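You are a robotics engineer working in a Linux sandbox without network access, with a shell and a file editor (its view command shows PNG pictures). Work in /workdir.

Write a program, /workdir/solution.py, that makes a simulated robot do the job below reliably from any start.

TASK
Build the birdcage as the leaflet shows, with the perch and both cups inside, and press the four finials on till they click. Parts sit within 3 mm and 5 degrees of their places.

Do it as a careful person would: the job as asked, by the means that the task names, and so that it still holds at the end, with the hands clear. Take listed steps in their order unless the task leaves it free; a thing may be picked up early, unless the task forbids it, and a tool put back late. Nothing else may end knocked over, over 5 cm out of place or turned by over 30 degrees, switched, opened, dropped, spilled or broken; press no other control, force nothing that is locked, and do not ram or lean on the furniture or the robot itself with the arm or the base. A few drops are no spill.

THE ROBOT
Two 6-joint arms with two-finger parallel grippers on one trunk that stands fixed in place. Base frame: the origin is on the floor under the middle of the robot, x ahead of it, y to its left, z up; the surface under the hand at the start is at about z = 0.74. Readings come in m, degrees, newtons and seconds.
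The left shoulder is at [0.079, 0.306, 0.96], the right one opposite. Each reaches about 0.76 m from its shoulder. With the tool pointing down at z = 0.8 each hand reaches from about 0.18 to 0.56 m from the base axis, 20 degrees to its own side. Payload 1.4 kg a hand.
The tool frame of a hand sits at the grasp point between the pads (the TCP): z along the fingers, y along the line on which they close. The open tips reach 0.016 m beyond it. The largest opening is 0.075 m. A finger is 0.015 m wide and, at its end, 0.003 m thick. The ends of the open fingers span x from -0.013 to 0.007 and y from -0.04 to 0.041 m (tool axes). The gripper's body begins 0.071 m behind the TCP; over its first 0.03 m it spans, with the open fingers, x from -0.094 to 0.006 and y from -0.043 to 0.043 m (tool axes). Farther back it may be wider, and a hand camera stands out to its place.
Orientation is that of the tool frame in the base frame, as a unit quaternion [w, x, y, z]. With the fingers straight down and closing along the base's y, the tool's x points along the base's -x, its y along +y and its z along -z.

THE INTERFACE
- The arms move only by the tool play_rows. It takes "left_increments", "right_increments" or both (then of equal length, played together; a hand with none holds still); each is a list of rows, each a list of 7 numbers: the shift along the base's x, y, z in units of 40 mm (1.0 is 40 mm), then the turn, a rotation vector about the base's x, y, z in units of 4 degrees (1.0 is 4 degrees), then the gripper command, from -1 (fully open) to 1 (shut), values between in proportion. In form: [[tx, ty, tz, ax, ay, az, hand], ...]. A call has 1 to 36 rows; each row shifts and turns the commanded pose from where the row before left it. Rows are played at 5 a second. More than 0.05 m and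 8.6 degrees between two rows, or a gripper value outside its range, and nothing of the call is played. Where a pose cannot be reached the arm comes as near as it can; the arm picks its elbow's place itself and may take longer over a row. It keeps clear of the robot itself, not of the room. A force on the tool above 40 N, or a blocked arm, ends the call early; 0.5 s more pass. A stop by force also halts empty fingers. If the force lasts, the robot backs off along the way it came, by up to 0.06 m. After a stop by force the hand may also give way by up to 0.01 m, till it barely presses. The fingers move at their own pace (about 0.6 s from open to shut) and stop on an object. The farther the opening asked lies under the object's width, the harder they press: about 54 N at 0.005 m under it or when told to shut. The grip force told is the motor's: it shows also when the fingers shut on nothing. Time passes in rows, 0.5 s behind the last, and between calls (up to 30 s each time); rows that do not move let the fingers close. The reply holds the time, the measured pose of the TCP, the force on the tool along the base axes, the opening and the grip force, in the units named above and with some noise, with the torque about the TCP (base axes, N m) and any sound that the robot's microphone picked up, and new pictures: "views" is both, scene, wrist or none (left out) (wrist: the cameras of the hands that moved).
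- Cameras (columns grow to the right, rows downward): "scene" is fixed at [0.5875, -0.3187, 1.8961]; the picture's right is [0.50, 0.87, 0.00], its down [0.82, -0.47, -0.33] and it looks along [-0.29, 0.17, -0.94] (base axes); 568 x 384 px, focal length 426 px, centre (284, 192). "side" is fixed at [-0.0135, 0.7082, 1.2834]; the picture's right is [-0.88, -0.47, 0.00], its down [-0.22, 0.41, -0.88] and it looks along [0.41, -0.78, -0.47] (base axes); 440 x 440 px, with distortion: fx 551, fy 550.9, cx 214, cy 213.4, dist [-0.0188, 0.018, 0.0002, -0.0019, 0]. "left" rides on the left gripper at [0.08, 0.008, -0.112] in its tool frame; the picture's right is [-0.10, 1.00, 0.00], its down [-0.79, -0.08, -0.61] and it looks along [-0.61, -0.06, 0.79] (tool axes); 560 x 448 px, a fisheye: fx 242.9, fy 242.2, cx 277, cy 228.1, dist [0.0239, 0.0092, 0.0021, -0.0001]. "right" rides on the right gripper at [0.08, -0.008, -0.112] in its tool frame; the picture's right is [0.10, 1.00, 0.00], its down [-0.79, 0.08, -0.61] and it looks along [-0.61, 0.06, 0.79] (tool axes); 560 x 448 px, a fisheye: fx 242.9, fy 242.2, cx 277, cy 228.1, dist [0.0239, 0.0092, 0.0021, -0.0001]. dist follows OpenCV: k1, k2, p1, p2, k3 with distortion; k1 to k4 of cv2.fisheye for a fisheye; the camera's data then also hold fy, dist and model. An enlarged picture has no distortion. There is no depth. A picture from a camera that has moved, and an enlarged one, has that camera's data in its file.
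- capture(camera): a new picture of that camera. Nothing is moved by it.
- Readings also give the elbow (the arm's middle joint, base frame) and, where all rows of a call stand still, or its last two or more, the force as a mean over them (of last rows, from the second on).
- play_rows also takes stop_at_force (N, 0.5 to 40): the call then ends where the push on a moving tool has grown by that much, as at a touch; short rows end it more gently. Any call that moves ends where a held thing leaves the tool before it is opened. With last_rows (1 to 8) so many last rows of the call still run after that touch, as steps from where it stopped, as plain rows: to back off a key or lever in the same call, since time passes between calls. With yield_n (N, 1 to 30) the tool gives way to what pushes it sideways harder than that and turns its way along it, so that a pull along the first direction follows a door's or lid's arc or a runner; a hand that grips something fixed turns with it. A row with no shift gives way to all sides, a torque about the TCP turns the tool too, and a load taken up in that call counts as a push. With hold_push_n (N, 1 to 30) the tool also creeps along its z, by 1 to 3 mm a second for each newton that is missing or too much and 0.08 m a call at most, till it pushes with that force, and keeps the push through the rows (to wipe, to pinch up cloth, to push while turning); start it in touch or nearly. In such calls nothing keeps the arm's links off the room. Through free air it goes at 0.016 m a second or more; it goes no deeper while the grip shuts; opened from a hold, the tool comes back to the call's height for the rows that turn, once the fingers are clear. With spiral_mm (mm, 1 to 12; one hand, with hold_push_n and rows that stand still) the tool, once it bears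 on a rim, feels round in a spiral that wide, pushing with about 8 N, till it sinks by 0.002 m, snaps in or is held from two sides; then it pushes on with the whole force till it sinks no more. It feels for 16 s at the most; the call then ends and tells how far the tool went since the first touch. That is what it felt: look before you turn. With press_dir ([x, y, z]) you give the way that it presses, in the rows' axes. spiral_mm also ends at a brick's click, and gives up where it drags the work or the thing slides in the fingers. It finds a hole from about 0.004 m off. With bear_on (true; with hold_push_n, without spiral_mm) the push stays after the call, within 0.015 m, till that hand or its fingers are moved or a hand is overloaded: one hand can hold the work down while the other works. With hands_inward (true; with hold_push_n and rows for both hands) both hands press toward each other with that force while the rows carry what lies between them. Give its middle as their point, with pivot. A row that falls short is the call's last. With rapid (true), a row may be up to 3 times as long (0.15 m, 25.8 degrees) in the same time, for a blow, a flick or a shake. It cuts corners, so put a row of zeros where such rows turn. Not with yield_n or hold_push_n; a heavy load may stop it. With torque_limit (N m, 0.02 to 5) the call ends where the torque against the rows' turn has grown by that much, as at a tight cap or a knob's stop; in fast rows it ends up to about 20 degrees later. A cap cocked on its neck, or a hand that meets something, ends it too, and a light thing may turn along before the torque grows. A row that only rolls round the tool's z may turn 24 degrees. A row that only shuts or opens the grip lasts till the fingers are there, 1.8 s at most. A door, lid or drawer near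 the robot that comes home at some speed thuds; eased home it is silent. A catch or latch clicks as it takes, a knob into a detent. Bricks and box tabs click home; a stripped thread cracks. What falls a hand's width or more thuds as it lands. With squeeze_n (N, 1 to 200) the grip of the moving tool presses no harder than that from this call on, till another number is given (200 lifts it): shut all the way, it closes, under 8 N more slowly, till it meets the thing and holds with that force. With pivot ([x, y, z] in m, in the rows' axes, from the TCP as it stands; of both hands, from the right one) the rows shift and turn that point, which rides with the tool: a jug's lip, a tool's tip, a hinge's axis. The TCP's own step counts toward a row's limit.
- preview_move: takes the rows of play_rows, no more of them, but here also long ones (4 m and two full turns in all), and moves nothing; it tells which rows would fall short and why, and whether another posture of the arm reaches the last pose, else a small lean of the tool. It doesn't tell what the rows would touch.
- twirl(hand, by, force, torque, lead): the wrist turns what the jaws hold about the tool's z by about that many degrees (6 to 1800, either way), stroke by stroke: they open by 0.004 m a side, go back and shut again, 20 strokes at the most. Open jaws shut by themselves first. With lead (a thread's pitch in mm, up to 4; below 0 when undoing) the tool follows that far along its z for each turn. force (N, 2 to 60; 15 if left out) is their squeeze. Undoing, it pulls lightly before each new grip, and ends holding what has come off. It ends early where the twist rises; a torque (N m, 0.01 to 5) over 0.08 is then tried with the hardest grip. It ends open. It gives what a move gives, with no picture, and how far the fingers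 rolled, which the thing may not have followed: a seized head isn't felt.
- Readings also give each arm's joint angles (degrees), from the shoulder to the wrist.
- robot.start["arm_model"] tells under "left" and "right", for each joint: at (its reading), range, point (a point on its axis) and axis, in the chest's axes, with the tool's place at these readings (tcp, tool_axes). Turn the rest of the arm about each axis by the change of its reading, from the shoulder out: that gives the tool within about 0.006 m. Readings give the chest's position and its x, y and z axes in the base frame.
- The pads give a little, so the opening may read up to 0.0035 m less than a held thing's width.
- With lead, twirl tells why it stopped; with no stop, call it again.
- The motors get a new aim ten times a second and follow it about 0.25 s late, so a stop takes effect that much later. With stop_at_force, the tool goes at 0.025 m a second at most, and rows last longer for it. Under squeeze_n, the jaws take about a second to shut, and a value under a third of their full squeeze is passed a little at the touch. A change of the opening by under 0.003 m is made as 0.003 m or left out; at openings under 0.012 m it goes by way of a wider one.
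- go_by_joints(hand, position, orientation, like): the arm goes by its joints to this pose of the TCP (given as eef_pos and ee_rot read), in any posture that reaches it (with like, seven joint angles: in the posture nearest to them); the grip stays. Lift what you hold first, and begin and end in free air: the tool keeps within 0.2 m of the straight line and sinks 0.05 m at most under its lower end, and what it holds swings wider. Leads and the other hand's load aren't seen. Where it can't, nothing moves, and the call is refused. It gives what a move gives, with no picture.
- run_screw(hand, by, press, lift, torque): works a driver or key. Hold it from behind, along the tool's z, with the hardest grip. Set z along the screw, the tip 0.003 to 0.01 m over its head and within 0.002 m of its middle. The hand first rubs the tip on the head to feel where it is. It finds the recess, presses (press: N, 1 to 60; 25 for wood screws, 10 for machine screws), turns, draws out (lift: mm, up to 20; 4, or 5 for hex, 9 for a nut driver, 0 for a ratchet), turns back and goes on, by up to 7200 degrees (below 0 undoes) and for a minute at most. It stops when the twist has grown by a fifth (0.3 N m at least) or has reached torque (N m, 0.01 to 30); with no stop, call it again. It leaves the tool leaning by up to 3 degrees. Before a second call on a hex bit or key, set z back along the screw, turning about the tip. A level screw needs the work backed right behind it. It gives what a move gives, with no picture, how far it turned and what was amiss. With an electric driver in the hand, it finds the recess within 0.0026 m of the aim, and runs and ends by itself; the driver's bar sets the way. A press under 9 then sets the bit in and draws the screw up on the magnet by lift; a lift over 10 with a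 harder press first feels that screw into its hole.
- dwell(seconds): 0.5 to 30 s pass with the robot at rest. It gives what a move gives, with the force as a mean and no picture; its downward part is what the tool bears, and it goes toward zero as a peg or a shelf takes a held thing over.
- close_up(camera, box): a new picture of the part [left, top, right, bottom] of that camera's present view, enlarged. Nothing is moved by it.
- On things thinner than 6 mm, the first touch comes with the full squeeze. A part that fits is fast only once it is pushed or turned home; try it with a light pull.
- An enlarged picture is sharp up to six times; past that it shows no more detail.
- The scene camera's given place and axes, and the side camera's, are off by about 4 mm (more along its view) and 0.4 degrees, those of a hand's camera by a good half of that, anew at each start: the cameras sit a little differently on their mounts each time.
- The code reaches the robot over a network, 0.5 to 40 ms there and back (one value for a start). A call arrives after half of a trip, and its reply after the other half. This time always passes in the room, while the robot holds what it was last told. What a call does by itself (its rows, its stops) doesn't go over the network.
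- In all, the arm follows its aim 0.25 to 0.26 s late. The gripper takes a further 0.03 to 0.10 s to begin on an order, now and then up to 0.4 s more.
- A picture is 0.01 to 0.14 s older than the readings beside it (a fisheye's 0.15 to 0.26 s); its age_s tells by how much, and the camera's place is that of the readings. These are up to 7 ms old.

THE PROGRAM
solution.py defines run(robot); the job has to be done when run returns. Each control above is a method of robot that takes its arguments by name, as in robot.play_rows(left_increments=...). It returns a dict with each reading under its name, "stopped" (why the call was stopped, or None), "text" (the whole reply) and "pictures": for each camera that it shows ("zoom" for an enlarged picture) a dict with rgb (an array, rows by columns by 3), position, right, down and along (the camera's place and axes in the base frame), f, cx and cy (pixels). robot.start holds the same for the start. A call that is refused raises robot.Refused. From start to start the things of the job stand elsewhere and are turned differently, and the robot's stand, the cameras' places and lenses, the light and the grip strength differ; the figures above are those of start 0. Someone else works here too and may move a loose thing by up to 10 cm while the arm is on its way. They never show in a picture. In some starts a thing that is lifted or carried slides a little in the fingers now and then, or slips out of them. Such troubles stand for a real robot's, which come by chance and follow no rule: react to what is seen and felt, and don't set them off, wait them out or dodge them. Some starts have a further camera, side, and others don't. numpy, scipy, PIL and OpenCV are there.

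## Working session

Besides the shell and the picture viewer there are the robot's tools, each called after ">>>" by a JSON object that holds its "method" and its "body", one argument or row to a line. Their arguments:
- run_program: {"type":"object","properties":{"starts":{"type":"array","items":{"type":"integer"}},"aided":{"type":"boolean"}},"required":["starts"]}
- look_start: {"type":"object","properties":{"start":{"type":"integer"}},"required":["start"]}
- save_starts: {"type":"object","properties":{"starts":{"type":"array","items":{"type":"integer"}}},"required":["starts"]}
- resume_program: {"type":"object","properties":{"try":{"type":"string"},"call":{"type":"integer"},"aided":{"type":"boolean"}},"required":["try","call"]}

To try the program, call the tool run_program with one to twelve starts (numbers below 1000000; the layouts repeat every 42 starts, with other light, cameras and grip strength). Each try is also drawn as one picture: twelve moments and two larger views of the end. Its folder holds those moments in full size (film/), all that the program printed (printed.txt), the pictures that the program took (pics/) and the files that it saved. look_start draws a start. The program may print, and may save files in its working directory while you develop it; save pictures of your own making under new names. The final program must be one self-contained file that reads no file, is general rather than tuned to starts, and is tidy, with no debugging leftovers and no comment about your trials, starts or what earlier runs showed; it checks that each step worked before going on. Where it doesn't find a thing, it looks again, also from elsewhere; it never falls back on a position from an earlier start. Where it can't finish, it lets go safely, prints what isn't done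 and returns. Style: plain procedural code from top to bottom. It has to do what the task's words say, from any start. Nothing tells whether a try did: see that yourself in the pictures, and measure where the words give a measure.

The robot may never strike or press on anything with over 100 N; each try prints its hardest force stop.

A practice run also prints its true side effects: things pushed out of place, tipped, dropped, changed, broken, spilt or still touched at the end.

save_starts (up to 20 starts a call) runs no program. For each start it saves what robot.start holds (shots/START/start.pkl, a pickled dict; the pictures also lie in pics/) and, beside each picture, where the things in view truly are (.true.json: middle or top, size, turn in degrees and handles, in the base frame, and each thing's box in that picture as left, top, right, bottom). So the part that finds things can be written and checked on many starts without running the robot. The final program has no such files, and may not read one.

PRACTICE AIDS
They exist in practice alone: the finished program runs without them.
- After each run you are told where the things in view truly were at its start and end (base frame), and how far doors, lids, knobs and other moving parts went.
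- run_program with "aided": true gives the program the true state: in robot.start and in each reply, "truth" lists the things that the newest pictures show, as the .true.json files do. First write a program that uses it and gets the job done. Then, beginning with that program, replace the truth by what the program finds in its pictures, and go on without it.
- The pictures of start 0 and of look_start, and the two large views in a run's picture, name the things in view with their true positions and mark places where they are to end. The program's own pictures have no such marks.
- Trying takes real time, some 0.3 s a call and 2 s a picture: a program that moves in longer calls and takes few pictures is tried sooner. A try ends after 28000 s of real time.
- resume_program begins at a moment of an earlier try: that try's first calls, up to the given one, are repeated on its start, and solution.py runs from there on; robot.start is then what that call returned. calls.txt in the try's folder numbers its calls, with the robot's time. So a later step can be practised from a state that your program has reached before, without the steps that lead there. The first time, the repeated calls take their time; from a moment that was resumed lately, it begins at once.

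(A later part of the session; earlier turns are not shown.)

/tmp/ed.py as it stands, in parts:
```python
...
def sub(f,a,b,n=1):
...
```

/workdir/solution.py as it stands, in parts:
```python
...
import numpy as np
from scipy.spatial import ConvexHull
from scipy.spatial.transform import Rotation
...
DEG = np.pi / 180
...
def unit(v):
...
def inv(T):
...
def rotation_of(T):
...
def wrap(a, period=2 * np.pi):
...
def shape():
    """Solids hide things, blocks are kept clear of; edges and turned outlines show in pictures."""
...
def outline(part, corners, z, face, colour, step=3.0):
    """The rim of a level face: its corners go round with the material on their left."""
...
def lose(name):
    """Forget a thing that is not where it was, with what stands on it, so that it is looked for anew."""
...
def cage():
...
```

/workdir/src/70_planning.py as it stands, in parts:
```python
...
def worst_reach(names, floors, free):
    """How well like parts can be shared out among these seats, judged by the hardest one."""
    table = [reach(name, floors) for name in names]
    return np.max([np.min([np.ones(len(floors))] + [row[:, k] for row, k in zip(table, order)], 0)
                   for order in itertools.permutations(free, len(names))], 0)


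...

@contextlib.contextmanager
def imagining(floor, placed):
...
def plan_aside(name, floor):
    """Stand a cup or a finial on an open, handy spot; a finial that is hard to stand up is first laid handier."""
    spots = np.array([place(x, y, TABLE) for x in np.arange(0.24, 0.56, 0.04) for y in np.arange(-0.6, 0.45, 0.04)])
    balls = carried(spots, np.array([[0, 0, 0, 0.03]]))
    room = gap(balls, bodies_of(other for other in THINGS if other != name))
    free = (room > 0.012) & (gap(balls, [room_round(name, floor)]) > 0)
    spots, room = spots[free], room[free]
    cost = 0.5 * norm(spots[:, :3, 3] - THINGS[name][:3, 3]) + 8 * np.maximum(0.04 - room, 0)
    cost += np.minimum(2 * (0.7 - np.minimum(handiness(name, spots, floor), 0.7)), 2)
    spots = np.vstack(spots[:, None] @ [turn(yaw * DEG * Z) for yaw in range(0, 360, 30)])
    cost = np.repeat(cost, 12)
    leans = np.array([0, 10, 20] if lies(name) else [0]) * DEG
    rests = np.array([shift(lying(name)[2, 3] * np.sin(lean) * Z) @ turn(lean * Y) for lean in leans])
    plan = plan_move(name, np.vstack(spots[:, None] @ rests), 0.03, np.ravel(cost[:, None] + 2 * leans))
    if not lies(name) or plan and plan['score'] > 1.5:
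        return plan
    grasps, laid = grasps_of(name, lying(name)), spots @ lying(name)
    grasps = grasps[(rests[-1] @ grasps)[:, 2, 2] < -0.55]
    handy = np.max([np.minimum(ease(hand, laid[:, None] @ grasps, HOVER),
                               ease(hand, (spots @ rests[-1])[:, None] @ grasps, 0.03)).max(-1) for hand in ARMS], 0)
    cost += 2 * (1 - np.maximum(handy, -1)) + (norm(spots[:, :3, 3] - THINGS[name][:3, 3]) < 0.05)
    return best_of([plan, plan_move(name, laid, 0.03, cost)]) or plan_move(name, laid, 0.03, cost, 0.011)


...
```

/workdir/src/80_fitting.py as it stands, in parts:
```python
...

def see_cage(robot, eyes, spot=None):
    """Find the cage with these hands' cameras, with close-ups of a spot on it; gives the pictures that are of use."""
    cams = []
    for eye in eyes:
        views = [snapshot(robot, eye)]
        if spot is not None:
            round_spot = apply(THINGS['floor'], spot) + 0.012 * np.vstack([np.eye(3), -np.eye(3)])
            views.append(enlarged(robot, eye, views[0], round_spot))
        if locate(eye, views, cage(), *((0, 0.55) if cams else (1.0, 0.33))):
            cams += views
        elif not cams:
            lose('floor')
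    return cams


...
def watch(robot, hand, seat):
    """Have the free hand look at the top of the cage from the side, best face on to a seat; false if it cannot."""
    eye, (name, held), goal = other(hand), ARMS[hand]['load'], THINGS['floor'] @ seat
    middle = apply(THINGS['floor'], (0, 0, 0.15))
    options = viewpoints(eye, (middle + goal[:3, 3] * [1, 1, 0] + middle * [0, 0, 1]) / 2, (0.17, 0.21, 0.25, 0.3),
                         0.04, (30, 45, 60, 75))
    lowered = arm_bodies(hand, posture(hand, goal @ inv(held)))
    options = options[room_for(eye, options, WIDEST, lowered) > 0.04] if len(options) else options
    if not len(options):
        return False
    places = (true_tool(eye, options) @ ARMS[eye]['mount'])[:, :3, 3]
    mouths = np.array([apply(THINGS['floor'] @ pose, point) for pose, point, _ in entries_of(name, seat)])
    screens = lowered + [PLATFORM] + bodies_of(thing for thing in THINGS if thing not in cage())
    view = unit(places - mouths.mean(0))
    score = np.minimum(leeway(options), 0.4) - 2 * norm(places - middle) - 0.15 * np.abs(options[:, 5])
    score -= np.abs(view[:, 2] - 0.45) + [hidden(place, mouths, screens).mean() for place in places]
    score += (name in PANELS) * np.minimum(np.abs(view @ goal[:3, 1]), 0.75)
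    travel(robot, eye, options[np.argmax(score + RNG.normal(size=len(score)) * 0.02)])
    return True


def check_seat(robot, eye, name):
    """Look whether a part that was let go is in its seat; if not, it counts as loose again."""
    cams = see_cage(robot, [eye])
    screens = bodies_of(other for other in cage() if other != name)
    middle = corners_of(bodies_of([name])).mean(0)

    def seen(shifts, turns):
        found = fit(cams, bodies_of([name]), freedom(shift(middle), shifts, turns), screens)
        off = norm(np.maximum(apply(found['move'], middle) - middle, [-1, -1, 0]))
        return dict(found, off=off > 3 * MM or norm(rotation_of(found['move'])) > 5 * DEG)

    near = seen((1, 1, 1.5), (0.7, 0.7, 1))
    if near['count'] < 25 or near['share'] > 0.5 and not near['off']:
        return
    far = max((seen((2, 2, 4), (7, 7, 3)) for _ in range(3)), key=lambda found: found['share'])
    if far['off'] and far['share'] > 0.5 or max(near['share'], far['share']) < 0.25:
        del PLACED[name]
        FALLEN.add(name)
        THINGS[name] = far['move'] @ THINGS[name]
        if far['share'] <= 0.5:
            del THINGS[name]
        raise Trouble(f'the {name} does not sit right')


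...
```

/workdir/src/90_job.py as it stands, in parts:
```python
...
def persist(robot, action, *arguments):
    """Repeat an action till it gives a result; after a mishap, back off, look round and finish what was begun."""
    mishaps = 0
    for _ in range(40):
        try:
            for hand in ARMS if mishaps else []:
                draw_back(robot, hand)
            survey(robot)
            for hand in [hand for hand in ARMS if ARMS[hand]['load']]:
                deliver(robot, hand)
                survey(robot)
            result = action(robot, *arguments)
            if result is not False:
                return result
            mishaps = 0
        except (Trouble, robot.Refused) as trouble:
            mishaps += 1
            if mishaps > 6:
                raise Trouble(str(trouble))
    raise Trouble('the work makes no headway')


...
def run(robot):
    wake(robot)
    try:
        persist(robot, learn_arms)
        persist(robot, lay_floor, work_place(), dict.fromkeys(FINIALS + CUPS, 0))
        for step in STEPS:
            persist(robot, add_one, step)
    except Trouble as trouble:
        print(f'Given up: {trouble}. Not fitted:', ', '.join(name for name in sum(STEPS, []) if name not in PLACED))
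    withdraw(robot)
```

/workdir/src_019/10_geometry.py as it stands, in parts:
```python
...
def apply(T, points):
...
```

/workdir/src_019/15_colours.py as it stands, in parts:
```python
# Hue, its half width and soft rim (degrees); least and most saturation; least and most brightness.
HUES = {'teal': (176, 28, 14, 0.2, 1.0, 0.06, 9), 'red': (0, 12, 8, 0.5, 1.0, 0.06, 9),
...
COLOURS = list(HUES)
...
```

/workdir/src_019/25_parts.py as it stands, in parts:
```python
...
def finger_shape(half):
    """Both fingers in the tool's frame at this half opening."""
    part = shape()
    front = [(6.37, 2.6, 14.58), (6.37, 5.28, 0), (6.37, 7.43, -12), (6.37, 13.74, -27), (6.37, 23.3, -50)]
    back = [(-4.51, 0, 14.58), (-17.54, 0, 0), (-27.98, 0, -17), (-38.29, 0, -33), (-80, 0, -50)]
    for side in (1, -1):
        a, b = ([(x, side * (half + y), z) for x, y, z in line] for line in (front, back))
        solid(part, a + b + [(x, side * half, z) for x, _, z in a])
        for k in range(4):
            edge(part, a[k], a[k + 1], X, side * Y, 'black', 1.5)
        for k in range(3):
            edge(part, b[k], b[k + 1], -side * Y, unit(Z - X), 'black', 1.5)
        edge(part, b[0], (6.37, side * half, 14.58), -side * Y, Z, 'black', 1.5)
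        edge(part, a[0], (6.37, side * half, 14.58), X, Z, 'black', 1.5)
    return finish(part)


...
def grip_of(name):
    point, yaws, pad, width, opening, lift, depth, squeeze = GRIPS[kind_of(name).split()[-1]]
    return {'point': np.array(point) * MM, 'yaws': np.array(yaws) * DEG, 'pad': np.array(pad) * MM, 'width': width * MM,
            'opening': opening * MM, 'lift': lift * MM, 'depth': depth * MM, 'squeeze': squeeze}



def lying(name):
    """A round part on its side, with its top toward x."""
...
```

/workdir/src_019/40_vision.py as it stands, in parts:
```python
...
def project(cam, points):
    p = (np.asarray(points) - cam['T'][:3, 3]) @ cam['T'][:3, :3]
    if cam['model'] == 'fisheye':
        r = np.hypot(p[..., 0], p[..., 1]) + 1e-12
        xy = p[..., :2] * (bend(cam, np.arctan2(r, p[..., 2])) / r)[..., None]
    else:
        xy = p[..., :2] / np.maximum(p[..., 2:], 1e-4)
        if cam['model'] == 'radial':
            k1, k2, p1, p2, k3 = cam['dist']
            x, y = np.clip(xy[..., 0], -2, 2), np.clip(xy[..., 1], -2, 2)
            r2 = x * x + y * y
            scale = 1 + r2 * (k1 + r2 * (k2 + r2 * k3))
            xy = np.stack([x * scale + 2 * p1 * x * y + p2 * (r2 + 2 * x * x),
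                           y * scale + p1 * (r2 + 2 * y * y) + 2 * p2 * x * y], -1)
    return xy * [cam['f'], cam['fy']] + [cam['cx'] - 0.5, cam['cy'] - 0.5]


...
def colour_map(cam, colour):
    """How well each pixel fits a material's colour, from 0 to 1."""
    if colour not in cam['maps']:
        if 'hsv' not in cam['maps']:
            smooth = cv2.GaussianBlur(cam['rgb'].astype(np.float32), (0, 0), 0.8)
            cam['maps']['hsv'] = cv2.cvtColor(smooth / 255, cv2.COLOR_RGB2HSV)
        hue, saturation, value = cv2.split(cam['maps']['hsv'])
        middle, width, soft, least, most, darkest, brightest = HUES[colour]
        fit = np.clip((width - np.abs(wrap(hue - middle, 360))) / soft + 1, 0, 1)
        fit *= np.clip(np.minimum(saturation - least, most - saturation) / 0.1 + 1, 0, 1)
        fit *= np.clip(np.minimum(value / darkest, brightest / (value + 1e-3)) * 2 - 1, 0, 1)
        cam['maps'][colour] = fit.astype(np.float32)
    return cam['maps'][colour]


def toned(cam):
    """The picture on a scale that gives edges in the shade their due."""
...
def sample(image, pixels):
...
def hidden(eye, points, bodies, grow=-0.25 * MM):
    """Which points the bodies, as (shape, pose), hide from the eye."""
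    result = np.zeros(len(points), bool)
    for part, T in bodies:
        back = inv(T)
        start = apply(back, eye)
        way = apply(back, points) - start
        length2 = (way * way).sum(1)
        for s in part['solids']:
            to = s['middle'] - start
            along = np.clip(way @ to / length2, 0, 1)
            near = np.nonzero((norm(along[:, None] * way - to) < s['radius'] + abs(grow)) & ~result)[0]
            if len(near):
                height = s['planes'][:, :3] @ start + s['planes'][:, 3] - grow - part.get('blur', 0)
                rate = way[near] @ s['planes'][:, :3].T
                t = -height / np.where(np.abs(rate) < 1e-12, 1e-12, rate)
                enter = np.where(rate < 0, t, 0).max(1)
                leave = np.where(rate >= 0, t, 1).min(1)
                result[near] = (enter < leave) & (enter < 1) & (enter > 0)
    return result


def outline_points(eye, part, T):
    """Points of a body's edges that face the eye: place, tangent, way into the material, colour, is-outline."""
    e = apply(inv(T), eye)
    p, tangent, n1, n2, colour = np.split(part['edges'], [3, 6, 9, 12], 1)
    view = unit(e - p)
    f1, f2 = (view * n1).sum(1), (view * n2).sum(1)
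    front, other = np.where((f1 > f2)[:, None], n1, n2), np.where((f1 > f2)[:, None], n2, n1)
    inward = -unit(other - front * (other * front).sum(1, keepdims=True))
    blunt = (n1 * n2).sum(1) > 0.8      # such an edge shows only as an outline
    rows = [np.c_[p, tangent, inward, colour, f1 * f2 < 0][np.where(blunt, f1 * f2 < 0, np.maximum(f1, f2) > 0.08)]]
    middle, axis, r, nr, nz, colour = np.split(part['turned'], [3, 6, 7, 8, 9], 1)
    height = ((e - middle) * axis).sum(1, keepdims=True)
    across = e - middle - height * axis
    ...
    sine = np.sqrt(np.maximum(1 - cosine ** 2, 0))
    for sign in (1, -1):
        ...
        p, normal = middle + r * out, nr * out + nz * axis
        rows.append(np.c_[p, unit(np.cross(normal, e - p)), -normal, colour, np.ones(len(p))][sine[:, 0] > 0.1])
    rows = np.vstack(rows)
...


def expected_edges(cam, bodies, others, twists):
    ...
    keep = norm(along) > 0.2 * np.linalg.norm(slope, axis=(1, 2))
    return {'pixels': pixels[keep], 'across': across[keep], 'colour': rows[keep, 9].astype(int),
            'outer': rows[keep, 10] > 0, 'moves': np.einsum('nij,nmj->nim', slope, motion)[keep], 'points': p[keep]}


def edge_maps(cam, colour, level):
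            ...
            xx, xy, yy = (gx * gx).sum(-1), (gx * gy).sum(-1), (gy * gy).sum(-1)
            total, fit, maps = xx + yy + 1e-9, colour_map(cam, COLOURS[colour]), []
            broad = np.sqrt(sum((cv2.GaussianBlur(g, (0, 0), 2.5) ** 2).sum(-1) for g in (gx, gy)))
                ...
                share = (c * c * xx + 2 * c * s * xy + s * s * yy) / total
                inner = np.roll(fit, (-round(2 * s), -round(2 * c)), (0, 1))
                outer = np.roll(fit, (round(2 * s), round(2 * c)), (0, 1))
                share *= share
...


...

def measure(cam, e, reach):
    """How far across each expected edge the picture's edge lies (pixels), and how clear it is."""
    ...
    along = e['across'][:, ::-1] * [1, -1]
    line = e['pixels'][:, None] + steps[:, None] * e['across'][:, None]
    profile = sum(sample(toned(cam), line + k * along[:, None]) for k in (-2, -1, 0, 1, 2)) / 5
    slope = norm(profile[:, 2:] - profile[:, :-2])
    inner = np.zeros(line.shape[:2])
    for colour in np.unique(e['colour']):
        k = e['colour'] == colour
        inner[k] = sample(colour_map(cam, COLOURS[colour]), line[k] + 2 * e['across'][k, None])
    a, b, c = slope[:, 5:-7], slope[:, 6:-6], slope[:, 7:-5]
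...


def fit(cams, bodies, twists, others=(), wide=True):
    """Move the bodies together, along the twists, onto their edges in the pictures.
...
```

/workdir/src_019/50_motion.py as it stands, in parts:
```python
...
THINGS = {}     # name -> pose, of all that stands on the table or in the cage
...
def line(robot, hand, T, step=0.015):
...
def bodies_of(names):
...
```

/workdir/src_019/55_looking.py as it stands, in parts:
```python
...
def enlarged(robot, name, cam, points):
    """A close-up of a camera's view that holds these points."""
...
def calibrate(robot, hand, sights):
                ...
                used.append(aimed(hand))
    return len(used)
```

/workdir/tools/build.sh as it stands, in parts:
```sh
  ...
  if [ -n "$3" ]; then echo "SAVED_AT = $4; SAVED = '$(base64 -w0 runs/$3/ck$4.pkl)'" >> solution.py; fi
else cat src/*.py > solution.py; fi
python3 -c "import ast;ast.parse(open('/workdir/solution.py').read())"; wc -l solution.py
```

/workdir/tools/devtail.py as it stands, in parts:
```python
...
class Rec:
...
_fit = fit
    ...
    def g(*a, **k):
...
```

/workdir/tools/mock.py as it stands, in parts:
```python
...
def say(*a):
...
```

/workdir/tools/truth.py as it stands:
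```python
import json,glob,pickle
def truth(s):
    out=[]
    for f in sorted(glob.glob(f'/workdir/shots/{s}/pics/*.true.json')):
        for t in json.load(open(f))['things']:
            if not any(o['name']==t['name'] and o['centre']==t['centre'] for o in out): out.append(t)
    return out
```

```bash
cd /workdir; python3 - <<'E'
import pickle,glob,collections
c=collections.Counter()
for f in glob.glob('shots/*/start.pkl'):
    s=pickle.load(open(f,'rb'))
    for k,p in s['pictures'].items(): c[k,p.get('model'),p['rgb'].shape]+=1
print(c)
E
cat src/*.py | awk 'length>120{print length": "$0}'; grep -n "wide\b" src/*.py tools/*.py | head -20; python3 -m pyflakes --version 2>/dev/null; python3 -m pycodestyle --version 2>/dev/null; cat tools/mock.py | head -70
```

```text
Counter({('scene', None, (384, 568, 3)): 46, ('right', 'fisheye', (448, 560, 3)): 46, ('left', 'fisheye', (448, 560, 3)): 46, ('side', 'radial', (440, 440, 3)): 46})
121:         rows.append([*(T[:3, 3] - arm['aim'][:3, 3]) / 0.04, *rotation_of(T @ inv(arm['aim'])) / (4 * DEG), arm['grip']])
src/40_vision.py:228:def fit(cams, bodies, twists, others=(), wide=True):
src/40_vision.py:234:    for reach in [0] * (2 if wide else 0) + [3, 2, 1.5, 1.5]:
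src/50_motion.py:169:        wide = min(attempt / 60, 1.5)
src/50_motion.py:170:        T = shift(RNG.normal(size=3) * 0.05 * wide + Z * (0.03 + 0.012 * (attempt % 17))) @ true_tool(hand, ends[side])
src/50_motion.py:171:        way = posture(hand, T) + RNG.normal(size=6) * 0.1 * wide
tools/dev.py:18:    """inputs of fit number n of a run: cams,bodies,twists,others,wide,result"""
tools/devtail.py:23:def fit(cams, bodies, twists, others=(), wide=True):
tools/devtail.py:24:    f = _fit(cams, bodies, twists, others, wide)
tools/devtail.py:26:    DEV.setdefault('fits', {})[DEV['n']] = ([dict({k: v for k, v in c.items() if k not in ('rgb', 'maps')}, sum=int(c['rgb'][::4, ::4].sum())) for c in cams], list(bodies), twists, list(others), wide, f)
tools/mock.py:44:def fit(cams,bodies,twists,others=(),wide=True):
"""Kinematic stand-in for the robot: runs solution.py's logic with perfect vision. usage: mock.py [-v] starts..."""
import sys,os,pickle,time,json
sys.path.insert(0,'/workdir/tools')
from truth import truth
verbose='-v' in sys.argv
os.makedirs('/tmp/mock%d'%os.getpid(),exist_ok=True); os.chdir('/tmp/mock%d'%os.getpid())
exec(compile(open('/tmp/sol_mock.py' if os.environ.get('OMP_NUM_THREADS') else '/workdir/solution.py').read(),'solution.py','exec'))
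WID={'floor':.063,'roof':.026,'perch':.013,'post':.02,'finial':.018,'seed cup':.036,'water cup':.036}
class Mock:
    class Refused(Exception): pass
    def __init__(s,n):
        s.start=pickle.load(open(f'/workdir/shots/{n}/start.pkl','rb')); s.T={h:reading(s.start,h) for h in SIDE}; s.o={h:.075 for h in SIDE}; s.clock=0; s.pics=0; s.held={h:None for h in SIDE}
        s.m={h:inv(s.T[h])@camera(s.start['pictures'][h])['T'] for h in SIDE}
    def rep(s):
        r={'stopped':None,'text':'','clock':s.clock,'pictures':{}}
        for h,T in s.T.items(): r.update({h+'_eef_pos':T[:3,3],h+'_ee_rot':np.roll(Rotation.from_matrix(T[:3,:3]).as_quat(),1),h+'_opening':s.o[h],h+'_force':[0,0,0],h+'_torque':[0,0,0],h+'_gripper_force':0})
        return r
    def play_rows(s,**k):
        for h in SIDE:
            R=k.get(h+'_increments')
            if R is None: continue
            assert 0<len(R)<=36; s.clock+=.2*len(R)+.5
            for r in np.array(R):
                assert norm(r[:3])*.04<=.05 and norm(r[3:6])*4<=8.6 and abs(r[6])<=1,r
                s.T[h]=shift(r[:3]*.04)@about(s.T[h][:3,3],r[3:6]*4*DEG)@s.T[h]
                assert leeway(joints(h,s.T[h]))>-1e-3,('limit',h,joints(h,s.T[h])/DEG)
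                o=(1-r[6])/2*.075
                if s.held[h] and o>s.held[h]: s.held[h]=None
                if o<.001 and not s.held[h]:
                    c=[(gap(np.r_[apply(s.T[h],[0,0,.006]),0][None,None],bodies_of([n]))[0],n) for n in THINGS if n not in('rack','leaflet')]
                    d,n=min(c)
                    if d<.004: s.held[h]=WID.get(kind_of(n),.008)
                s.o[h]=s.held[h] or o
        r=s.rep()
        if any(ARMS[h]['load'] and 'finial' in ARMS[h]['load'][0] for h in SIDE) and s.T[h][2,3]>.89: r['text']='snap'
        return r
    def pic(s,c):
        s.pics+=1; p=dict(s.start['pictures'][c])
        if c in SIDE: T=s.T[c]@s.m[c]; p.update(position=T[:3,3],right=T[:3,0],down=T[:3,1],along=T[:3,2])
        return p
    def capture(s,camera): return {'pictures':{camera:s.pic(camera)}}
    def close_up(s,camera,box): return {'pictures':{'zoom':s.pic(camera)}}
    def dwell(s,seconds): s.clock+=seconds; return s.rep()
def fit(cams,bodies,twists,others=(),wide=True):
    return {'move':np.eye(4),'share':.9,'count':100,'twist':np.zeros(6),'unsure':twists*.2}
def lay(n):
    t=truth(n); W={}; g=lambda nm:[place(*x['centre'][:2],TABLE,x['yaw']*DEG) for x in t if x['name']==nm]
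    W['floor']=g('cage floor')[0]; W['roof']=g('cage roof')[0]; W['rack']=g('door panel')[0]; W['leaflet']=W['rack']@place(.19,-.14,0)
    for c in('seed cup','water cup'):
        if g(c): W[c]=g(c)[0]
    F=[T@lying('finial') for T in g('finial')]
    for nm,T in zip(FINIALS,F): W[nm]=T
    r=np.random.default_rng(n)
    for nm in FINIALS+['seed cup','water cup']:
        while nm not in W:
            T=place(r.uniform(.22,.6),r.uniform(-.4,.1),TABLE,r.uniform(0,7))
            if gap(np.r_[T[:3,3]+.01*Z,0][None,None],[(shape_of(k),v) for k,v in W.items()])[0]>.04: W[nm]=T@lying('finial') if 'fin' in nm else T
    return W
def spot(robot,source,cam,names):
    for nm in names:
        if nm not in THINGS and nm in WORLD: enter(nm,WORLD[nm])
def examine(robot,source,cam,guess,variants,favour=0): return .9,0,guess
def see_rest(robot,hand,name,T):
    g=place(*apply(T,grip_of(name)['point'])[:2],TABLE,yaw_of(T))
    return g if T[2,2]>.7 else T
LAST=[0]
_log('pull_floor',lambda r,p:WORLD.__setitem__('floor',shift(p['way']*.85)@THINGS['floor']))
_log('let_go',lambda r,h,T:LAST.__setitem__(0,T))
def checkpoint(label=''): pass
LOW=[]
```

```bash
cd /workdir; cp -r src src_021; python3 - <<'E'
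exec(open('/workdir/tools/ed.py').read())
sub('src/40_vision.py','def fit(cams, bodies, twists, others=(), wide=True):','def fit(cams, bodies, twists, others=()):')
sub('src/40_vision.py','for reach in [0] * (2 if wide else 0) + [3, 2, 1.5, 1.5]:','for reach in (0, 0, 3, 2, 1.5, 1.5):        # two wide searches, then ever closer measurements')
sub('src/40_vision.py','''        if cam['model'] == 'radial':
            k1, k2, p1, p2, k3 = cam['dist']
            x, y = np.clip(xy[..., 0], -2, 2), np.clip(xy[..., 1], -2, 2)
            r2 = x * x + y * y
            scale = 1 + r2 * (k1 + r2 * (k2 + r2 * k3))
            xy = np.stack([x * scale + 2 * p1 * x * y + p2 * (r2 + 2 * x * x),
                           y * scale + p1 * (r2 + 2 * y * y) + 2 * p2 * x * y], -1)
''','')
sub('src/50_motion.py','''        rows.append([*(T[:3, 3] - arm['aim'][:3, 3]) / 0.04, *rotation_of(T @ inv(arm['aim'])) / (4 * DEG), arm['grip']])
''','''        way, swing = (T - arm['aim'])[:3, 3], rotation_of(T @ inv(arm['aim']))
        rows.append([*way / 0.04, *swing / (4 * DEG), arm['grip']])
''')
sub('src/15_colours.py','# Hue, its half','# ---------------------------------------------------------------- how the materials look\n\n# Hue, its half')
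sub('src/25_parts.py',"'squeeze': squeeze}\n\n\n\n","'squeeze': squeeze}\n\n\n")
sub('src/55_looking.py','''    return len(used)
''','''    if not used:
        lose('floor')
''')
sub('src/70_planning.py','bodies_of(other for other in THINGS if other != name)','bodies_of(thing for thing in THINGS if thing != name)')
sub('src/80_fitting.py','bodies_of(other for other in cage() if other != name)','bodies_of(part for part in cage() if part != name)')
sub('src/40_vision.py','''    front, other = np.where((f1 > f2)[:, None], n1, n2), np.where((f1 > f2)[:, None], n2, n1)
    inward = -unit(other - front * (other * front).sum(1, keepdims=True))''','''    front, back = np.where((f1 > f2)[:, None], n1, n2), np.where((f1 > f2)[:, None], n2, n1)
    inward = -unit(back - front * (back * front).sum(1, keepdims=True))''')
sub('src/40_vision.py','''            total, fit, maps = xx + yy + 1e-9, colour_map(cam, COLOURS[colour]), []''','''            total, like, maps = xx + yy + 1e-9, colour_map(cam, COLOURS[colour]), []''')
sub('src/40_vision.py','inner = np.roll(fit,','inner = np.roll(like,')
sub('src/40_vision.py','outer = np.roll(fit,','outer = np.roll(like,')
sub('src/40_vision.py','''        fit = np.clip((width - np.abs(wrap(hue - middle, 360))) / soft + 1, 0, 1)
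        fit *= np.clip(np.minimum(saturation - least, most - saturation) / 0.1 + 1, 0, 1)
        fit *= np.clip(np.minimum(value / darkest, brightest / (value + 1e-3)) * 2 - 1, 0, 1)
        cam['maps'][colour] = fit.astype(np.float32)''','''        like = np.clip((width - np.abs(wrap(hue - middle, 360))) / soft + 1, 0, 1)
        like *= np.clip(np.minimum(saturation - least, most - saturation) / 0.1 + 1, 0, 1)
        like *= np.clip(np.minimum(value / darkest, brightest / (value + 1e-3)) * 2 - 1, 0, 1)
        cam['maps'][colour] = like.astype(np.float32)''')
sub('src/40_vision.py','''    line = e['pixels'][:, None] + steps[:, None] * e['across'][:, None]
    profile = sum(sample(toned(cam), line + k * along[:, None]) for k in (-2, -1, 0, 1, 2)) / 5''','''    spots = e['pixels'][:, None] + steps[:, None] * e['across'][:, None]
    profile = sum(sample(toned(cam), spots + k * along[:, None]) for k in (-2, -1, 0, 1, 2)) / 5''')
sub('src/40_vision.py','inner = np.zeros(line.shape[:2])','inner = np.zeros(spots.shape[:2])')
sub('src/40_vision.py',"line[k] + 2 * e['across'][k, None]","spots[k] + 2 * e['across'][k, None]")
sub('src/40_vision.py',"""'colour': rows[keep, 9].astype(int),
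            'outer': rows[keep, 10] > 0, 'moves': np.einsum('nij,nmj->nim', slope, motion)[keep], 'points': p[keep]}""","""'colour': rows[keep, 9].astype(int),
            'moves': np.einsum('nij,nmj->nim', slope, motion)[keep]}""")
sub('src/40_vision.py','place, tangent, way into the material, colour, is-outline."""','place, tangent, way into the material, colour."""')
sub('src/40_vision.py','np.c_[p, tangent, inward, colour, f1 * f2 < 0]','np.c_[p, tangent, inward, colour]')
sub('src/40_vision.py','-normal, colour, np.ones(len(p))]','-normal, colour]')
sub('tools/devtail.py','def fit(cams, bodies, twists, others=(), wide=True):\n    f = _fit(cams, bodies, twists, others, wide)','def fit(cams, bodies, twists, others=(), wide=True):\n    f = _fit(cams, bodies, twists, others)')
E
grep -n "'outer'\|'points'" src/*.py tools/*.py
cat > tools/lint.py <<'E'
import ast,re,sys,builtins
s=open('/workdir/solution.py').read(); t=ast.parse(s)
top={n.name for n in t.body if isinstance(n,(ast.FunctionDef,ast.ClassDef))}|{x.id for n in t.body if isinstance(n,ast.Assign) for y in n.targets for x in ast.walk(y) if isinstance(x,ast.Name)}
loads=[n.id for n in ast.walk(t) if isinstance(n,ast.Name) and isinstance(n.ctx,ast.Load)]
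print('unused top:',[k for k in top if k not in loads])
for f in [n for n in t.body if isinstance(n,ast.FunctionDef)]:
    st={n.id for n in ast.walk(f) if isinstance(n,ast.Name) and isinstance(n.ctx,ast.Store)}|{a.arg for g in ast.walk(f) if isinstance(g,ast.arguments) for a in g.args+([g.vararg] if g.vararg else [])+([g.kwarg] if g.kwarg else [])}|{g.name for g in ast.walk(f) if isinstance(g,(ast.FunctionDef,ast.ExceptHandler)) and g is not f and g.name}
    ld={n.id for n in ast.walk(f) if isinstance(n,ast.Name) and isinstance(n.ctx,ast.Load)}
    if st-ld-{'_'}: print(f.name,'unused',st-ld-{'_'})
    if st&top: print(f.name,'shadows',st&top)
    u=ld-st-top-set(dir(builtins))-{'np','cv2','itertools','contextlib','ConvexHull','Rotation'}
    if u: print(f.name,'UNDEFINED',u)
for i,l in enumerate(s.split('\n')):
    if len(l)>120 or l!=l.rstrip(): print('line',i+1,len(l))
print('triple blanks',len(re.findall(r'\n{4,}',s)),'ends',repr(s[-30:]))
E
python3 - <<'E'
p='/workdir/tools/build.sh'; s=open(p).read()
s=s.replace("else cat src/*.py > solution.py; fi","else cat src/*.py | python3 -c \"import sys;print(sys.stdin.read().rstrip())\" > solution.py; fi"); open(p,'w').write(s)
E
tools/build.sh; python3 tools/lint.py
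```

```text
tools/shapefit.py:23:                d,idx=cKDTree(np.c_[A[:,:3]]).query(e['points'])
2033 solution.py
unused top: ['run']
finger_shape shadows {'line'}
hidden shadows {'enter'}
measure shadows {'reach'}
fit shadows {'reach'}
see_cage shadows {'spot'}
watch shadows {'place'}
triple blanks 0 ends ' PLACED))\n    withdraw(robot)\n'
```

```bash
cd /workdir; python3 - <<'E'
exec(open('/workdir/tools/ed.py').read())
sub('src/25_parts.py','for x, y, z in line] for line in (front, back))','for x, y, z in rim] for rim in (front, back))')
sub('src/40_vision.py','''                enter = np.where(rate < 0, t, 0).max(1)
                leave = np.where(rate >= 0, t, 1).min(1)
                result[near] = (enter < leave) & (enter < 1) & (enter > 0)''','''                first = np.where(rate < 0, t, 0).max(1)
                last = np.where(rate >= 0, t, 1).min(1)
                result[near] = (first < last) & (first < 1) & (first > 0)''')
s=open('src/40_vision.py').read(); i=s.index('def measure'); s=s[:i]+s[i:].replace('reach','span'); open('src/40_vision.py','w').write(s)
sub('src/80_fitting.py','''def see_cage(robot, eyes, spot=None):
    """Find the cage with these hands' cameras, with close-ups of a spot on it; gives the pictures that are of use."""''','''def see_cage(robot, eyes, point=None):
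    """Find the cage with these hands' cameras, with close-ups of a point on it; gives the pictures that are of use."""''')
sub('src/80_fitting.py','''        if spot is not None:
            round_spot = apply(THINGS['floor'], spot) + 0.012 * np.vstack([np.eye(3), -np.eye(3)])
            views.append(enlarged(robot, eye, views[0], round_spot))''','''        if point is not None:
            around = apply(THINGS['floor'], point) + 0.012 * np.vstack([np.eye(3), -np.eye(3)])
            views.append(enlarged(robot, eye, views[0], around))''')
sub('src/80_fitting.py','[hidden(place, mouths, screens).mean() for place in places]','[hidden(lens, mouths, screens).mean() for lens in places]')
sub('src/90_job.py','except (Trouble, robot.Refused) as trouble:','except (Trouble, robot.Refused, np.linalg.LinAlgError) as trouble:')
sub('src/90_job.py','''    except Trouble as trouble:
        print(''','''    except Exception as trouble:        # whatever it was, the hands are to end empty and clear
        print(''')
s=open('tools/devtail.py').read()
s+='''_persist = persist
def persist(*a):
    try: return _persist(*a)
    except Trouble: raise
    except Exception:
        say('CRASH', traceback.format_exc()); print('CRASH', traceback.format_exc()[-250:]); raise
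'''
open('tools/devtail.py','w').write(s)
E
tools/build.sh; python3 tools/lint.py; tools/build.sh dev ""; time python3 tools/mock.py 13 2>&1 | tail -3
```

```text
2033 solution.py
unused top: ['run']
triple blanks 0 ends ' PLACED))\n    withdraw(robot)\n'
2155 solution.py
start 13: clock 802.8999999999967 calls 742 cpu 45
takes 26 [320. -60. 740.]/0
real	0m43.247s
user	0m43.707s
sys	0m1.614s
```

>>> {"method": "run_program", "body": {
  "starts": [97,98,99,102]
}}

```text
start 97: the program ran to its end; ended at 1084 s after 912 calls; force stops 0; side effects: none; picture: runs/022_start97/film.png
truly, at the start (base frame, m): cage floor middle [0.386, -0.12, 0.752], turned -87.0 degrees; grooved post middle [0.387, 0.321, 0.829], turned -90.0 degrees; grooved post middle [0.443, 0.321, 0.829], turned -90.0 degrees; grooved post middle [0.387, 0.269, 0.829], turned -90.0 degrees; grooved post middle [0.443, 0.269, 0.829], turned -90.0 degrees; perch middle [0.3, 0.285, 0.787], turned -90.0 degrees; seed cup middle [0.53, -0.246, 0.756], turned 51.0 degrees; water cup middle [0.231, -0.21, 0.756], turned 94.0 degrees; short panel middle [0.405, 0.209, 0.81], turned 0.0 degrees; short panel middle [0.405, 0.163, 0.81], turned 0.0 degrees; long plain panel middle [0.405, 0.117, 0.81], turned 0.0 degrees; door panel middle [0.405, 0.071, 0.81], turned 0.0 degrees; cage roof middle [0.477, -0.538, 0.78], turned -61.0 degrees; finial middle [0.207, -0.092, 0.749], turned 96.0 degrees; finial middle [0.421, -0.276, 0.749], turned 28.0 degrees; finial middle [0.53, -0.097, 0.749], turned -121.0 degrees
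truly, at the end (base frame, m): cage floor middle [0.315, -0.064, 0.752], turned 0.0 degrees; grooved post middle [0.225, 0.001, 0.831], turned -90.0 degrees; grooved post middle [0.405, 0.001, 0.831], turned -180.0 degrees; grooved post middle [0.225, -0.129, 0.831], turned 0.0 degrees; grooved post middle [0.406, -0.129, 0.831], turned 90.0 degrees; perch middle [0.315, -0.046, 0.789], turned -180.0 degrees; seed cup middle [0.265, -0.092, 0.772], turned 51.0 degrees; water cup middle [0.365, -0.092, 0.772], turned -12.0 degrees; short panel middle [0.225, -0.064, 0.828], turned -90.0 degrees; short panel middle [0.406, -0.064, 0.828], turned -90.0 degrees; long plain panel middle [0.315, 0.001, 0.828], turned 0.0 degrees; door panel middle [0.315, -0.129, 0.828], turned 0.0 degrees; cage roof middle [0.316, -0.064, 0.934], turned 0.0 degrees; finial middle [0.225, 0.001, 0.915], turned -95.0 degrees; finial middle [0.406, -0.129, 0.915], turned -75.0 degrees; finial middle [0.405, 0.001, 0.915], turned 44.0 degrees
clock 1083.6 calls 912 cpu 201

start 98: the program ran to its end; ended at 786 s after 617 calls; force stops 0; side effects: none; picture: runs/022_start98/film.png
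truly, at the start (base frame, m): cage floor middle [0.438, -0.126, 0.752], turned -88.0 degrees; grooved post middle [0.437, 0.271, 0.829], turned -90.0 degrees; grooved post middle [0.493, 0.271, 0.829], turned -90.0 degrees; grooved post middle [0.437, 0.219, 0.829], turned -90.0 degrees; grooved post middle [0.493, 0.219, 0.829], turned -90.0 degrees; perch middle [0.35, 0.235, 0.787], turned -90.0 degrees; seed cup middle [0.561, -0.066, 0.756], turned 155.0 degrees; water cup middle [0.511, -0.358, 0.756], turned -50.0 degrees; short panel middle [0.455, 0.159, 0.81], turned 0.0 degrees; short panel middle [0.455, 0.113, 0.81], turned 0.0 degrees; long plain panel middle [0.455, 0.067, 0.81], turned 0.0 degrees; door panel middle [0.455, 0.021, 0.81], turned 0.0 degrees; cage roof middle [0.418, -0.582, 0.78], turned -51.0 degrees; finial middle [0.457, -0.298, 0.749], turned -84.0 degrees; finial middle [0.301, -0.142, 0.749], turned -83.0 degrees; finial middle [0.339, -0.275, 0.749], turned 25.0 degrees
truly, at the end (base frame, m): cage floor middle [0.328, -0.099, 0.752], turned -180.0 degrees; grooved post middle [0.437, 0.352, 0.761], turned 90.0 degrees; grooved post middle [0.237, -0.034, 0.831], turned -90.0 degrees; grooved post middle [0.238, -0.164, 0.831], turned 0.0 degrees; grooved post middle [0.493, 0.219, 0.829], turned -90.0 degrees; perch middle [0.328, -0.117, 0.789], turned 0.0 degrees; seed cup middle [0.378, -0.07, 0.772], turned -114.0 degrees; water cup middle [0.277, -0.072, 0.772], turned 117.0 degrees; short panel middle [0.455, 0.159, 0.81], turned 0.0 degrees; short panel middle [0.455, 0.113, 0.81], turned 0.0 degrees; long plain panel middle [0.455, 0.067, 0.81], turned 0.0 degrees; door panel middle [0.455, 0.021, 0.81], turned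 0.0 degrees; cage roof middle [0.418, -0.582, 0.78], turned -51.0 degrees; finial middle [0.328, -0.409, 0.752], turned -122.0 degrees; finial middle [0.246, -0.319, 0.752], turned 59.0 degrees; finial middle [0.324, -0.326, 0.752], turned -121.0 degrees
Given up: the post 2 is not where it was. Not fitted: post 2, post 3, long panel, short panel 1, short panel 2, door panel, roof, finial 1, finial 2, finial 3, finial 4
clock 786.2 calls 617 cpu 140

start 99: the program ran to its end; ended at 1194 s after 1005 calls; force stops 0; side effects: none; picture: runs/022_start99/film.png
truly, at the start (base frame, m): cage floor middle [0.507, 0.073, 0.752], turned -84.0 degrees; grooved post middle [0.487, 0.471, 0.829], turned -90.0 degrees; grooved post middle [0.543, 0.471, 0.829], turned -90.0 degrees; grooved post middle [0.487, 0.419, 0.829], turned -90.0 degrees; grooved post middle [0.543, 0.419, 0.829], turned -90.0 degrees; perch middle [0.4, 0.435, 0.787], turned -90.0 degrees; seed cup middle [0.325, 0.082, 0.756], turned -144.0 degrees; water cup middle [0.431, -0.209, 0.756], turned 170.0 degrees; short panel middle [0.505, 0.359, 0.81], turned 0.0 degrees; short panel middle [0.505, 0.313, 0.81], turned 0.0 degrees; long plain panel middle [0.505, 0.267, 0.81], turned 0.0 degrees; door panel middle [0.505, 0.221, 0.81], turned 0.0 degrees; cage roof middle [0.536, -0.424, 0.78], turned 65.0 degrees; finial middle [0.382, 0.212, 0.749], turned 103.0 degrees; finial middle [0.347, -0.032, 0.749], turned -105.0 degrees; finial middle [0.366, 0.028, 0.749], turned 173.0 degrees
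truly, at the end (base frame, m): cage floor middle [0.306, 0.079, 0.752], turned -90.0 degrees; grooved post middle [0.371, -0.011, 0.831], turned 90.0 degrees; grooved post middle [0.353, 0.079, 0.774], turned 179.0 degrees; grooved post middle [0.241, -0.011, 0.831], turned 0.0 degrees; grooved post middle [0.241, 0.17, 0.831], turned -89.0 degrees; perch middle [0.324, 0.079, 0.789], turned 90.0 degrees; seed cup middle [0.279, 0.13, 0.772], turned 83.0 degrees; water cup middle [0.278, 0.029, 0.772], turned 4.0 degrees; short panel middle [0.505, 0.359, 0.81], turned 0.0 degrees; short panel middle [0.306, -0.011, 0.828], turned 0.0 degrees; long plain panel middle [0.506, 0.271, 0.81], turned 0.0 degrees; door panel middle [0.505, 0.221, 0.81], turned 0.0 degrees; cage roof middle [0.536, -0.424, 0.78], turned 65.0 degrees; finial middle [0.288, 0.439, 0.752], turned 45.0 degrees; finial middle [0.249, -0.16, 0.752], turned -60.0 degrees; finial middle [0.523, -0.163, 0.752], turned -91.0 degrees
Given up: the long panel does not go in. Not fitted: long panel, short panel 2, door panel, roof, finial 1, finial 2, finial 3, finial 4
clock 1193.5 calls 1005 cpu 261

start 102: the program ran to its end; ended at 1043 s after 870 calls; force stops 0; side effects: none; picture: runs/022_start102/film.png
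truly, at the start (base frame, m): cage floor middle [0.544, -0.046, 0.752], turned 112.0 degrees; grooved post middle [0.487, 0.371, 0.829], turned -90.0 degrees; grooved post middle [0.543, 0.371, 0.829], turned -90.0 degrees; grooved post middle [0.487, 0.319, 0.829], turned -90.0 degrees; grooved post middle [0.543, 0.319, 0.829], turned -90.0 degrees; perch middle [0.4, 0.335, 0.787], turned -90.0 degrees; seed cup middle [0.678, -0.271, 0.756], turned 167.0 degrees; water cup middle [0.264, -0.187, 0.756], turned 30.0 degrees; short panel middle [0.505, 0.259, 0.81], turned 0.0 degrees; short panel middle [0.505, 0.213, 0.81], turned 0.0 degrees; long plain panel middle [0.505, 0.167, 0.81], turned 0.0 degrees; door panel middle [0.505, 0.121, 0.81], turned 0.0 degrees; cage roof middle [0.398, -0.499, 0.78], turned -72.0 degrees; finial middle [0.289, -0.095, 0.749], turned 148.0 degrees; finial middle [0.549, -0.253, 0.749], turned 84.0 degrees; finial middle [0.494, -0.276, 0.749], turned 18.0 degrees
truly, at the end (base frame, m): cage floor middle [0.299, 0.08, 0.752], turned 90.0 degrees; grooved post middle [0.364, -0.009, 0.831], turned 90.0 degrees; grooved post middle [0.234, 0.171, 0.831], turned -90.0 degrees; grooved post middle [0.234, -0.01, 0.831], turned 0.0 degrees; grooved post middle [0.364, 0.171, 0.831], turned -180.0 degrees; perch middle [0.281, 0.08, 0.789], turned 90.0 degrees; seed cup middle [0.326, 0.031, 0.772], turned -133.0 degrees; water cup middle [0.327, 0.131, 0.772], turned -16.0 degrees; short panel middle [0.299, 0.171, 0.828], turned 0.0 degrees; short panel middle [0.299, -0.009, 0.828], turned 0.0 degrees; long plain panel middle [0.234, 0.081, 0.828], turned -90.0 degrees; door panel middle [0.364, 0.081, 0.828], turned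 -90.0 degrees; cage roof middle [0.299, 0.081, 0.935], turned 90.0 degrees; finial middle [0.234, 0.171, 0.915], turned 106.0 degrees; finial middle [0.234, -0.01, 0.915], turned -118.0 degrees; finial middle [0.364, -0.009, 0.915], turned -70.0 degrees
clock 1043.1 calls 870 cpu 159
```

```bash
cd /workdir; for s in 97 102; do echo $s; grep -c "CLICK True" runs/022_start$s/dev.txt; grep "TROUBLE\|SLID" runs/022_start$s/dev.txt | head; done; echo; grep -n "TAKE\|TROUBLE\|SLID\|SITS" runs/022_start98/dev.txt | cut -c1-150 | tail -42
```

```text
97
4
 206.5 #161 SLID finial 4 [ 0.4 -1.9 -8.9] [-3.  -0.2  0. ]
 233.0 #192 SLID finial 1 [ -0.8   1.5 -17. ] [ 5.2  0.4 -0.1]
 468.9 #381 TROUBLE the post 4 is not where it was
 657.5 #539 SLID short panel 1 [-2.1 -2.6  1.7] [ 0.1  0.1 -1. ]
 664.0 #546 SLID short panel 1 [ 7.4  5.1 -6.1] [ 1.  -1.7  1.5]
 664.0 #546 TROUBLE the short panel 1 does not go in
 671.9 #551 SLID short panel 1 [-2.5 -3.3  3.7] [-0.   0.1 -0.4]
 674.6 #556 SLID short panel 1 [-4.7 -2.1  4.2] [-1.   1.5 -0.9]
 686.2 #569 SLID short panel 1 [ 2.4 -0.5 -2.1] [-0.1 -0.6  0.1]
 697.0 #583 SLID short panel 1 [-4.   0.4  2.3] [ 0.2  1.1 -0.2]
102
4
 618.1 #507 SLID long panel [ 1.1  4.3 -0.3] [1.  0.1 0.2]

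61:  55.0 #28 TAKE finial 1 right 2.14 [ 11.  48.  98.  54.  -5. -13.]>[-28.  25. 143.  10.  50. -85.] to [ 320. -320.  743.]/60
87: 112.0 #52 TAKE finial 2 right 0.28 [-11.  76.  37.  46.  32. -78.]>[-20.  26. 136.  -4.  32. -77.] to [ 395. -368.  749.]/60
110: 136.6 #75 TAKE finial 2 right 2.68 [  4.  49.  94.  49. -17. -53.]>[  5.  30. 137. -13. -45.  55.] to [ 400. -360.  743.]/-60
136: 160.7 #98 TAKE finial 3 right 1.95 [  -8.   48.   91.   51.   34. -106.]>[-48.  41. 124.  27.  32.  70.] to [ 320. -400.  743.]/60
165: 187.7 #117 TAKE finial 4 right 2.50 [ 15.  26. 139.   8.  45. -79.]>[ 20.  42. 125.  42. -21. -33.] to [ 240. -320.  742.]/-120
200: 217.7 #144 TAKE floor left 3.72 [-55.  63.  60.  39.  28. -50.]>[-48.  40. 104.  10. -24.  38.] to [ 320. -100.  740.]/180
209: 247.2 #163 TAKE seed cup right 3.84 [ 26.  63.  60.  35. -11.  25.]>[ 31.  32. 111.  23.  22. -56.] to [370. -70. 756.]/90
228: 281.2 #187 SITS seed cup
230: 281.2 #187 TAKE water cup right 4.00 [-9. 53. 77. 46. -9. 67.]>[ 48.  26. 121.  27.   7. -41.] to [271. -69. 756.]/166
246: 313.5 #211 SITS water cup
249: 313.5 #211 TAKE perch left 3.96 [ -9.  17. 124.  38. -21.  82.]>[-58.  53.  63.  55.  16. -55.] to [ 322. -115.  764.]/-179
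262: 353.4 #239 SITS perch
265: 353.4 #239 TAKE post 1 left 3.28 [ -3.  30.  94.  57. -36.  88.]>[-75.  48.  63.  61.  33. -71.] to [ 232. -162.  764.]/1
296: 394.2 #264 SITS post 1
298: 394.2 #264 TAKE post 2 left 2.22 [ -15.   37.   86.   73.   38. -108.]>[-46.  58.  49.  44. -27.  37.] to [ 413. -159.  764.]/91
388: 479.9 #344 TROUBLE the post 2 does not go in
473: 550.4 #419 TROUBLE the post 2 does not go in
550: 614.1 #489 SLID post 2 [ -0.2   7.6 -20.1] [ 3.7  0.1 -0. ]
552: 614.1 #489 TROUBLE the post 2 does not go in
553: 618.6 #491 TROUBLE the left arm finds no free way
564: 643.6 #501 TROUBLE the post 2 is not where it was
571: 648.0 #508 TAKE post 2 left 1.55 [ -16.   37.   85.   74.   38. -108.]>[-47.  57.  50.  43. -27.  37.] to [ 411. -161.  764.]/90
580: 657.4 #512 TROUBLE the post 2 is not where it was
587: 661.8 #519 TAKE post 4 left 3.99 [-4. 36. 82. 49.  1. -2.]>[-61.  25.  98.  52.  12. -59.] to [230. -32. 764.]/-90
600: 698.0 #546 SITS post 4
602: 698.0 #546 TAKE post 2 left 0.80 [ -15.   36.   86.   73.   38. -108.]>[-47.  58.  48.  44. -27.  37.] to [ 412. -161.  764.]/91
611: 704.3 #550 TROUBLE the post 2 is not where it was
618: 708.6 #557 TAKE post 2 left 0.10 [ -15.   37.   85.   74.   38. -108.]>[-47.  58.  49.  44. -27.  37.] to [ 412. -161.  764.]/91
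627: 717.1 #561 TROUBLE the post 2 is not where it was
634: 721.5 #568 TAKE post 2 left -0.28 [ -15.   37.   85.   74.   38. -108.]>[-47.  58.  49.  43. -27.  37.] to [ 412. -161.  764.]/91
643: 730.2 #572 TROUBLE the post 2 is not where it was
650: 734.6 #579 TAKE post 2 left -0.28 [ -15.   37.   85.   73.   38. -108.]>[-46.  58.  49.  44. -27.  37.] to [ 412. -161.  764.]/91
659: 743.0 #583 TROUBLE the post 2 is not where it was
666: 747.4 #590 TAKE post 2 left -0.28 [ -15.   37.   85.   73.   38. -108.]>[-47.  58.  49.  43. -27.  37.] to [ 412. -161.  764.]/91
675: 756.1 #594 TROUBLE the post 2 is not where it was
682: 760.5 #601 TAKE post 2 left -0.27 [ -15.   37.   85.   74.   38. -108.]>[-47.  58.  49.  43. -27.  37.] to [ 412. -161.  764.]/91
691: 768.8 #605 TROUBLE the post 2 is not where it was
698: 773.3 #612 TAKE post 2 left -0.27 [ -15.   37.   85.   73.   38. -108.]>[-47.  58.  49.  43. -27.  37.] to [ 412. -161.  764.]/91
707: 781.8 #616 TROUBLE the post 2 is not where it was
708: 781.8 #616 TROUBLE the post 2 is not where it was
```

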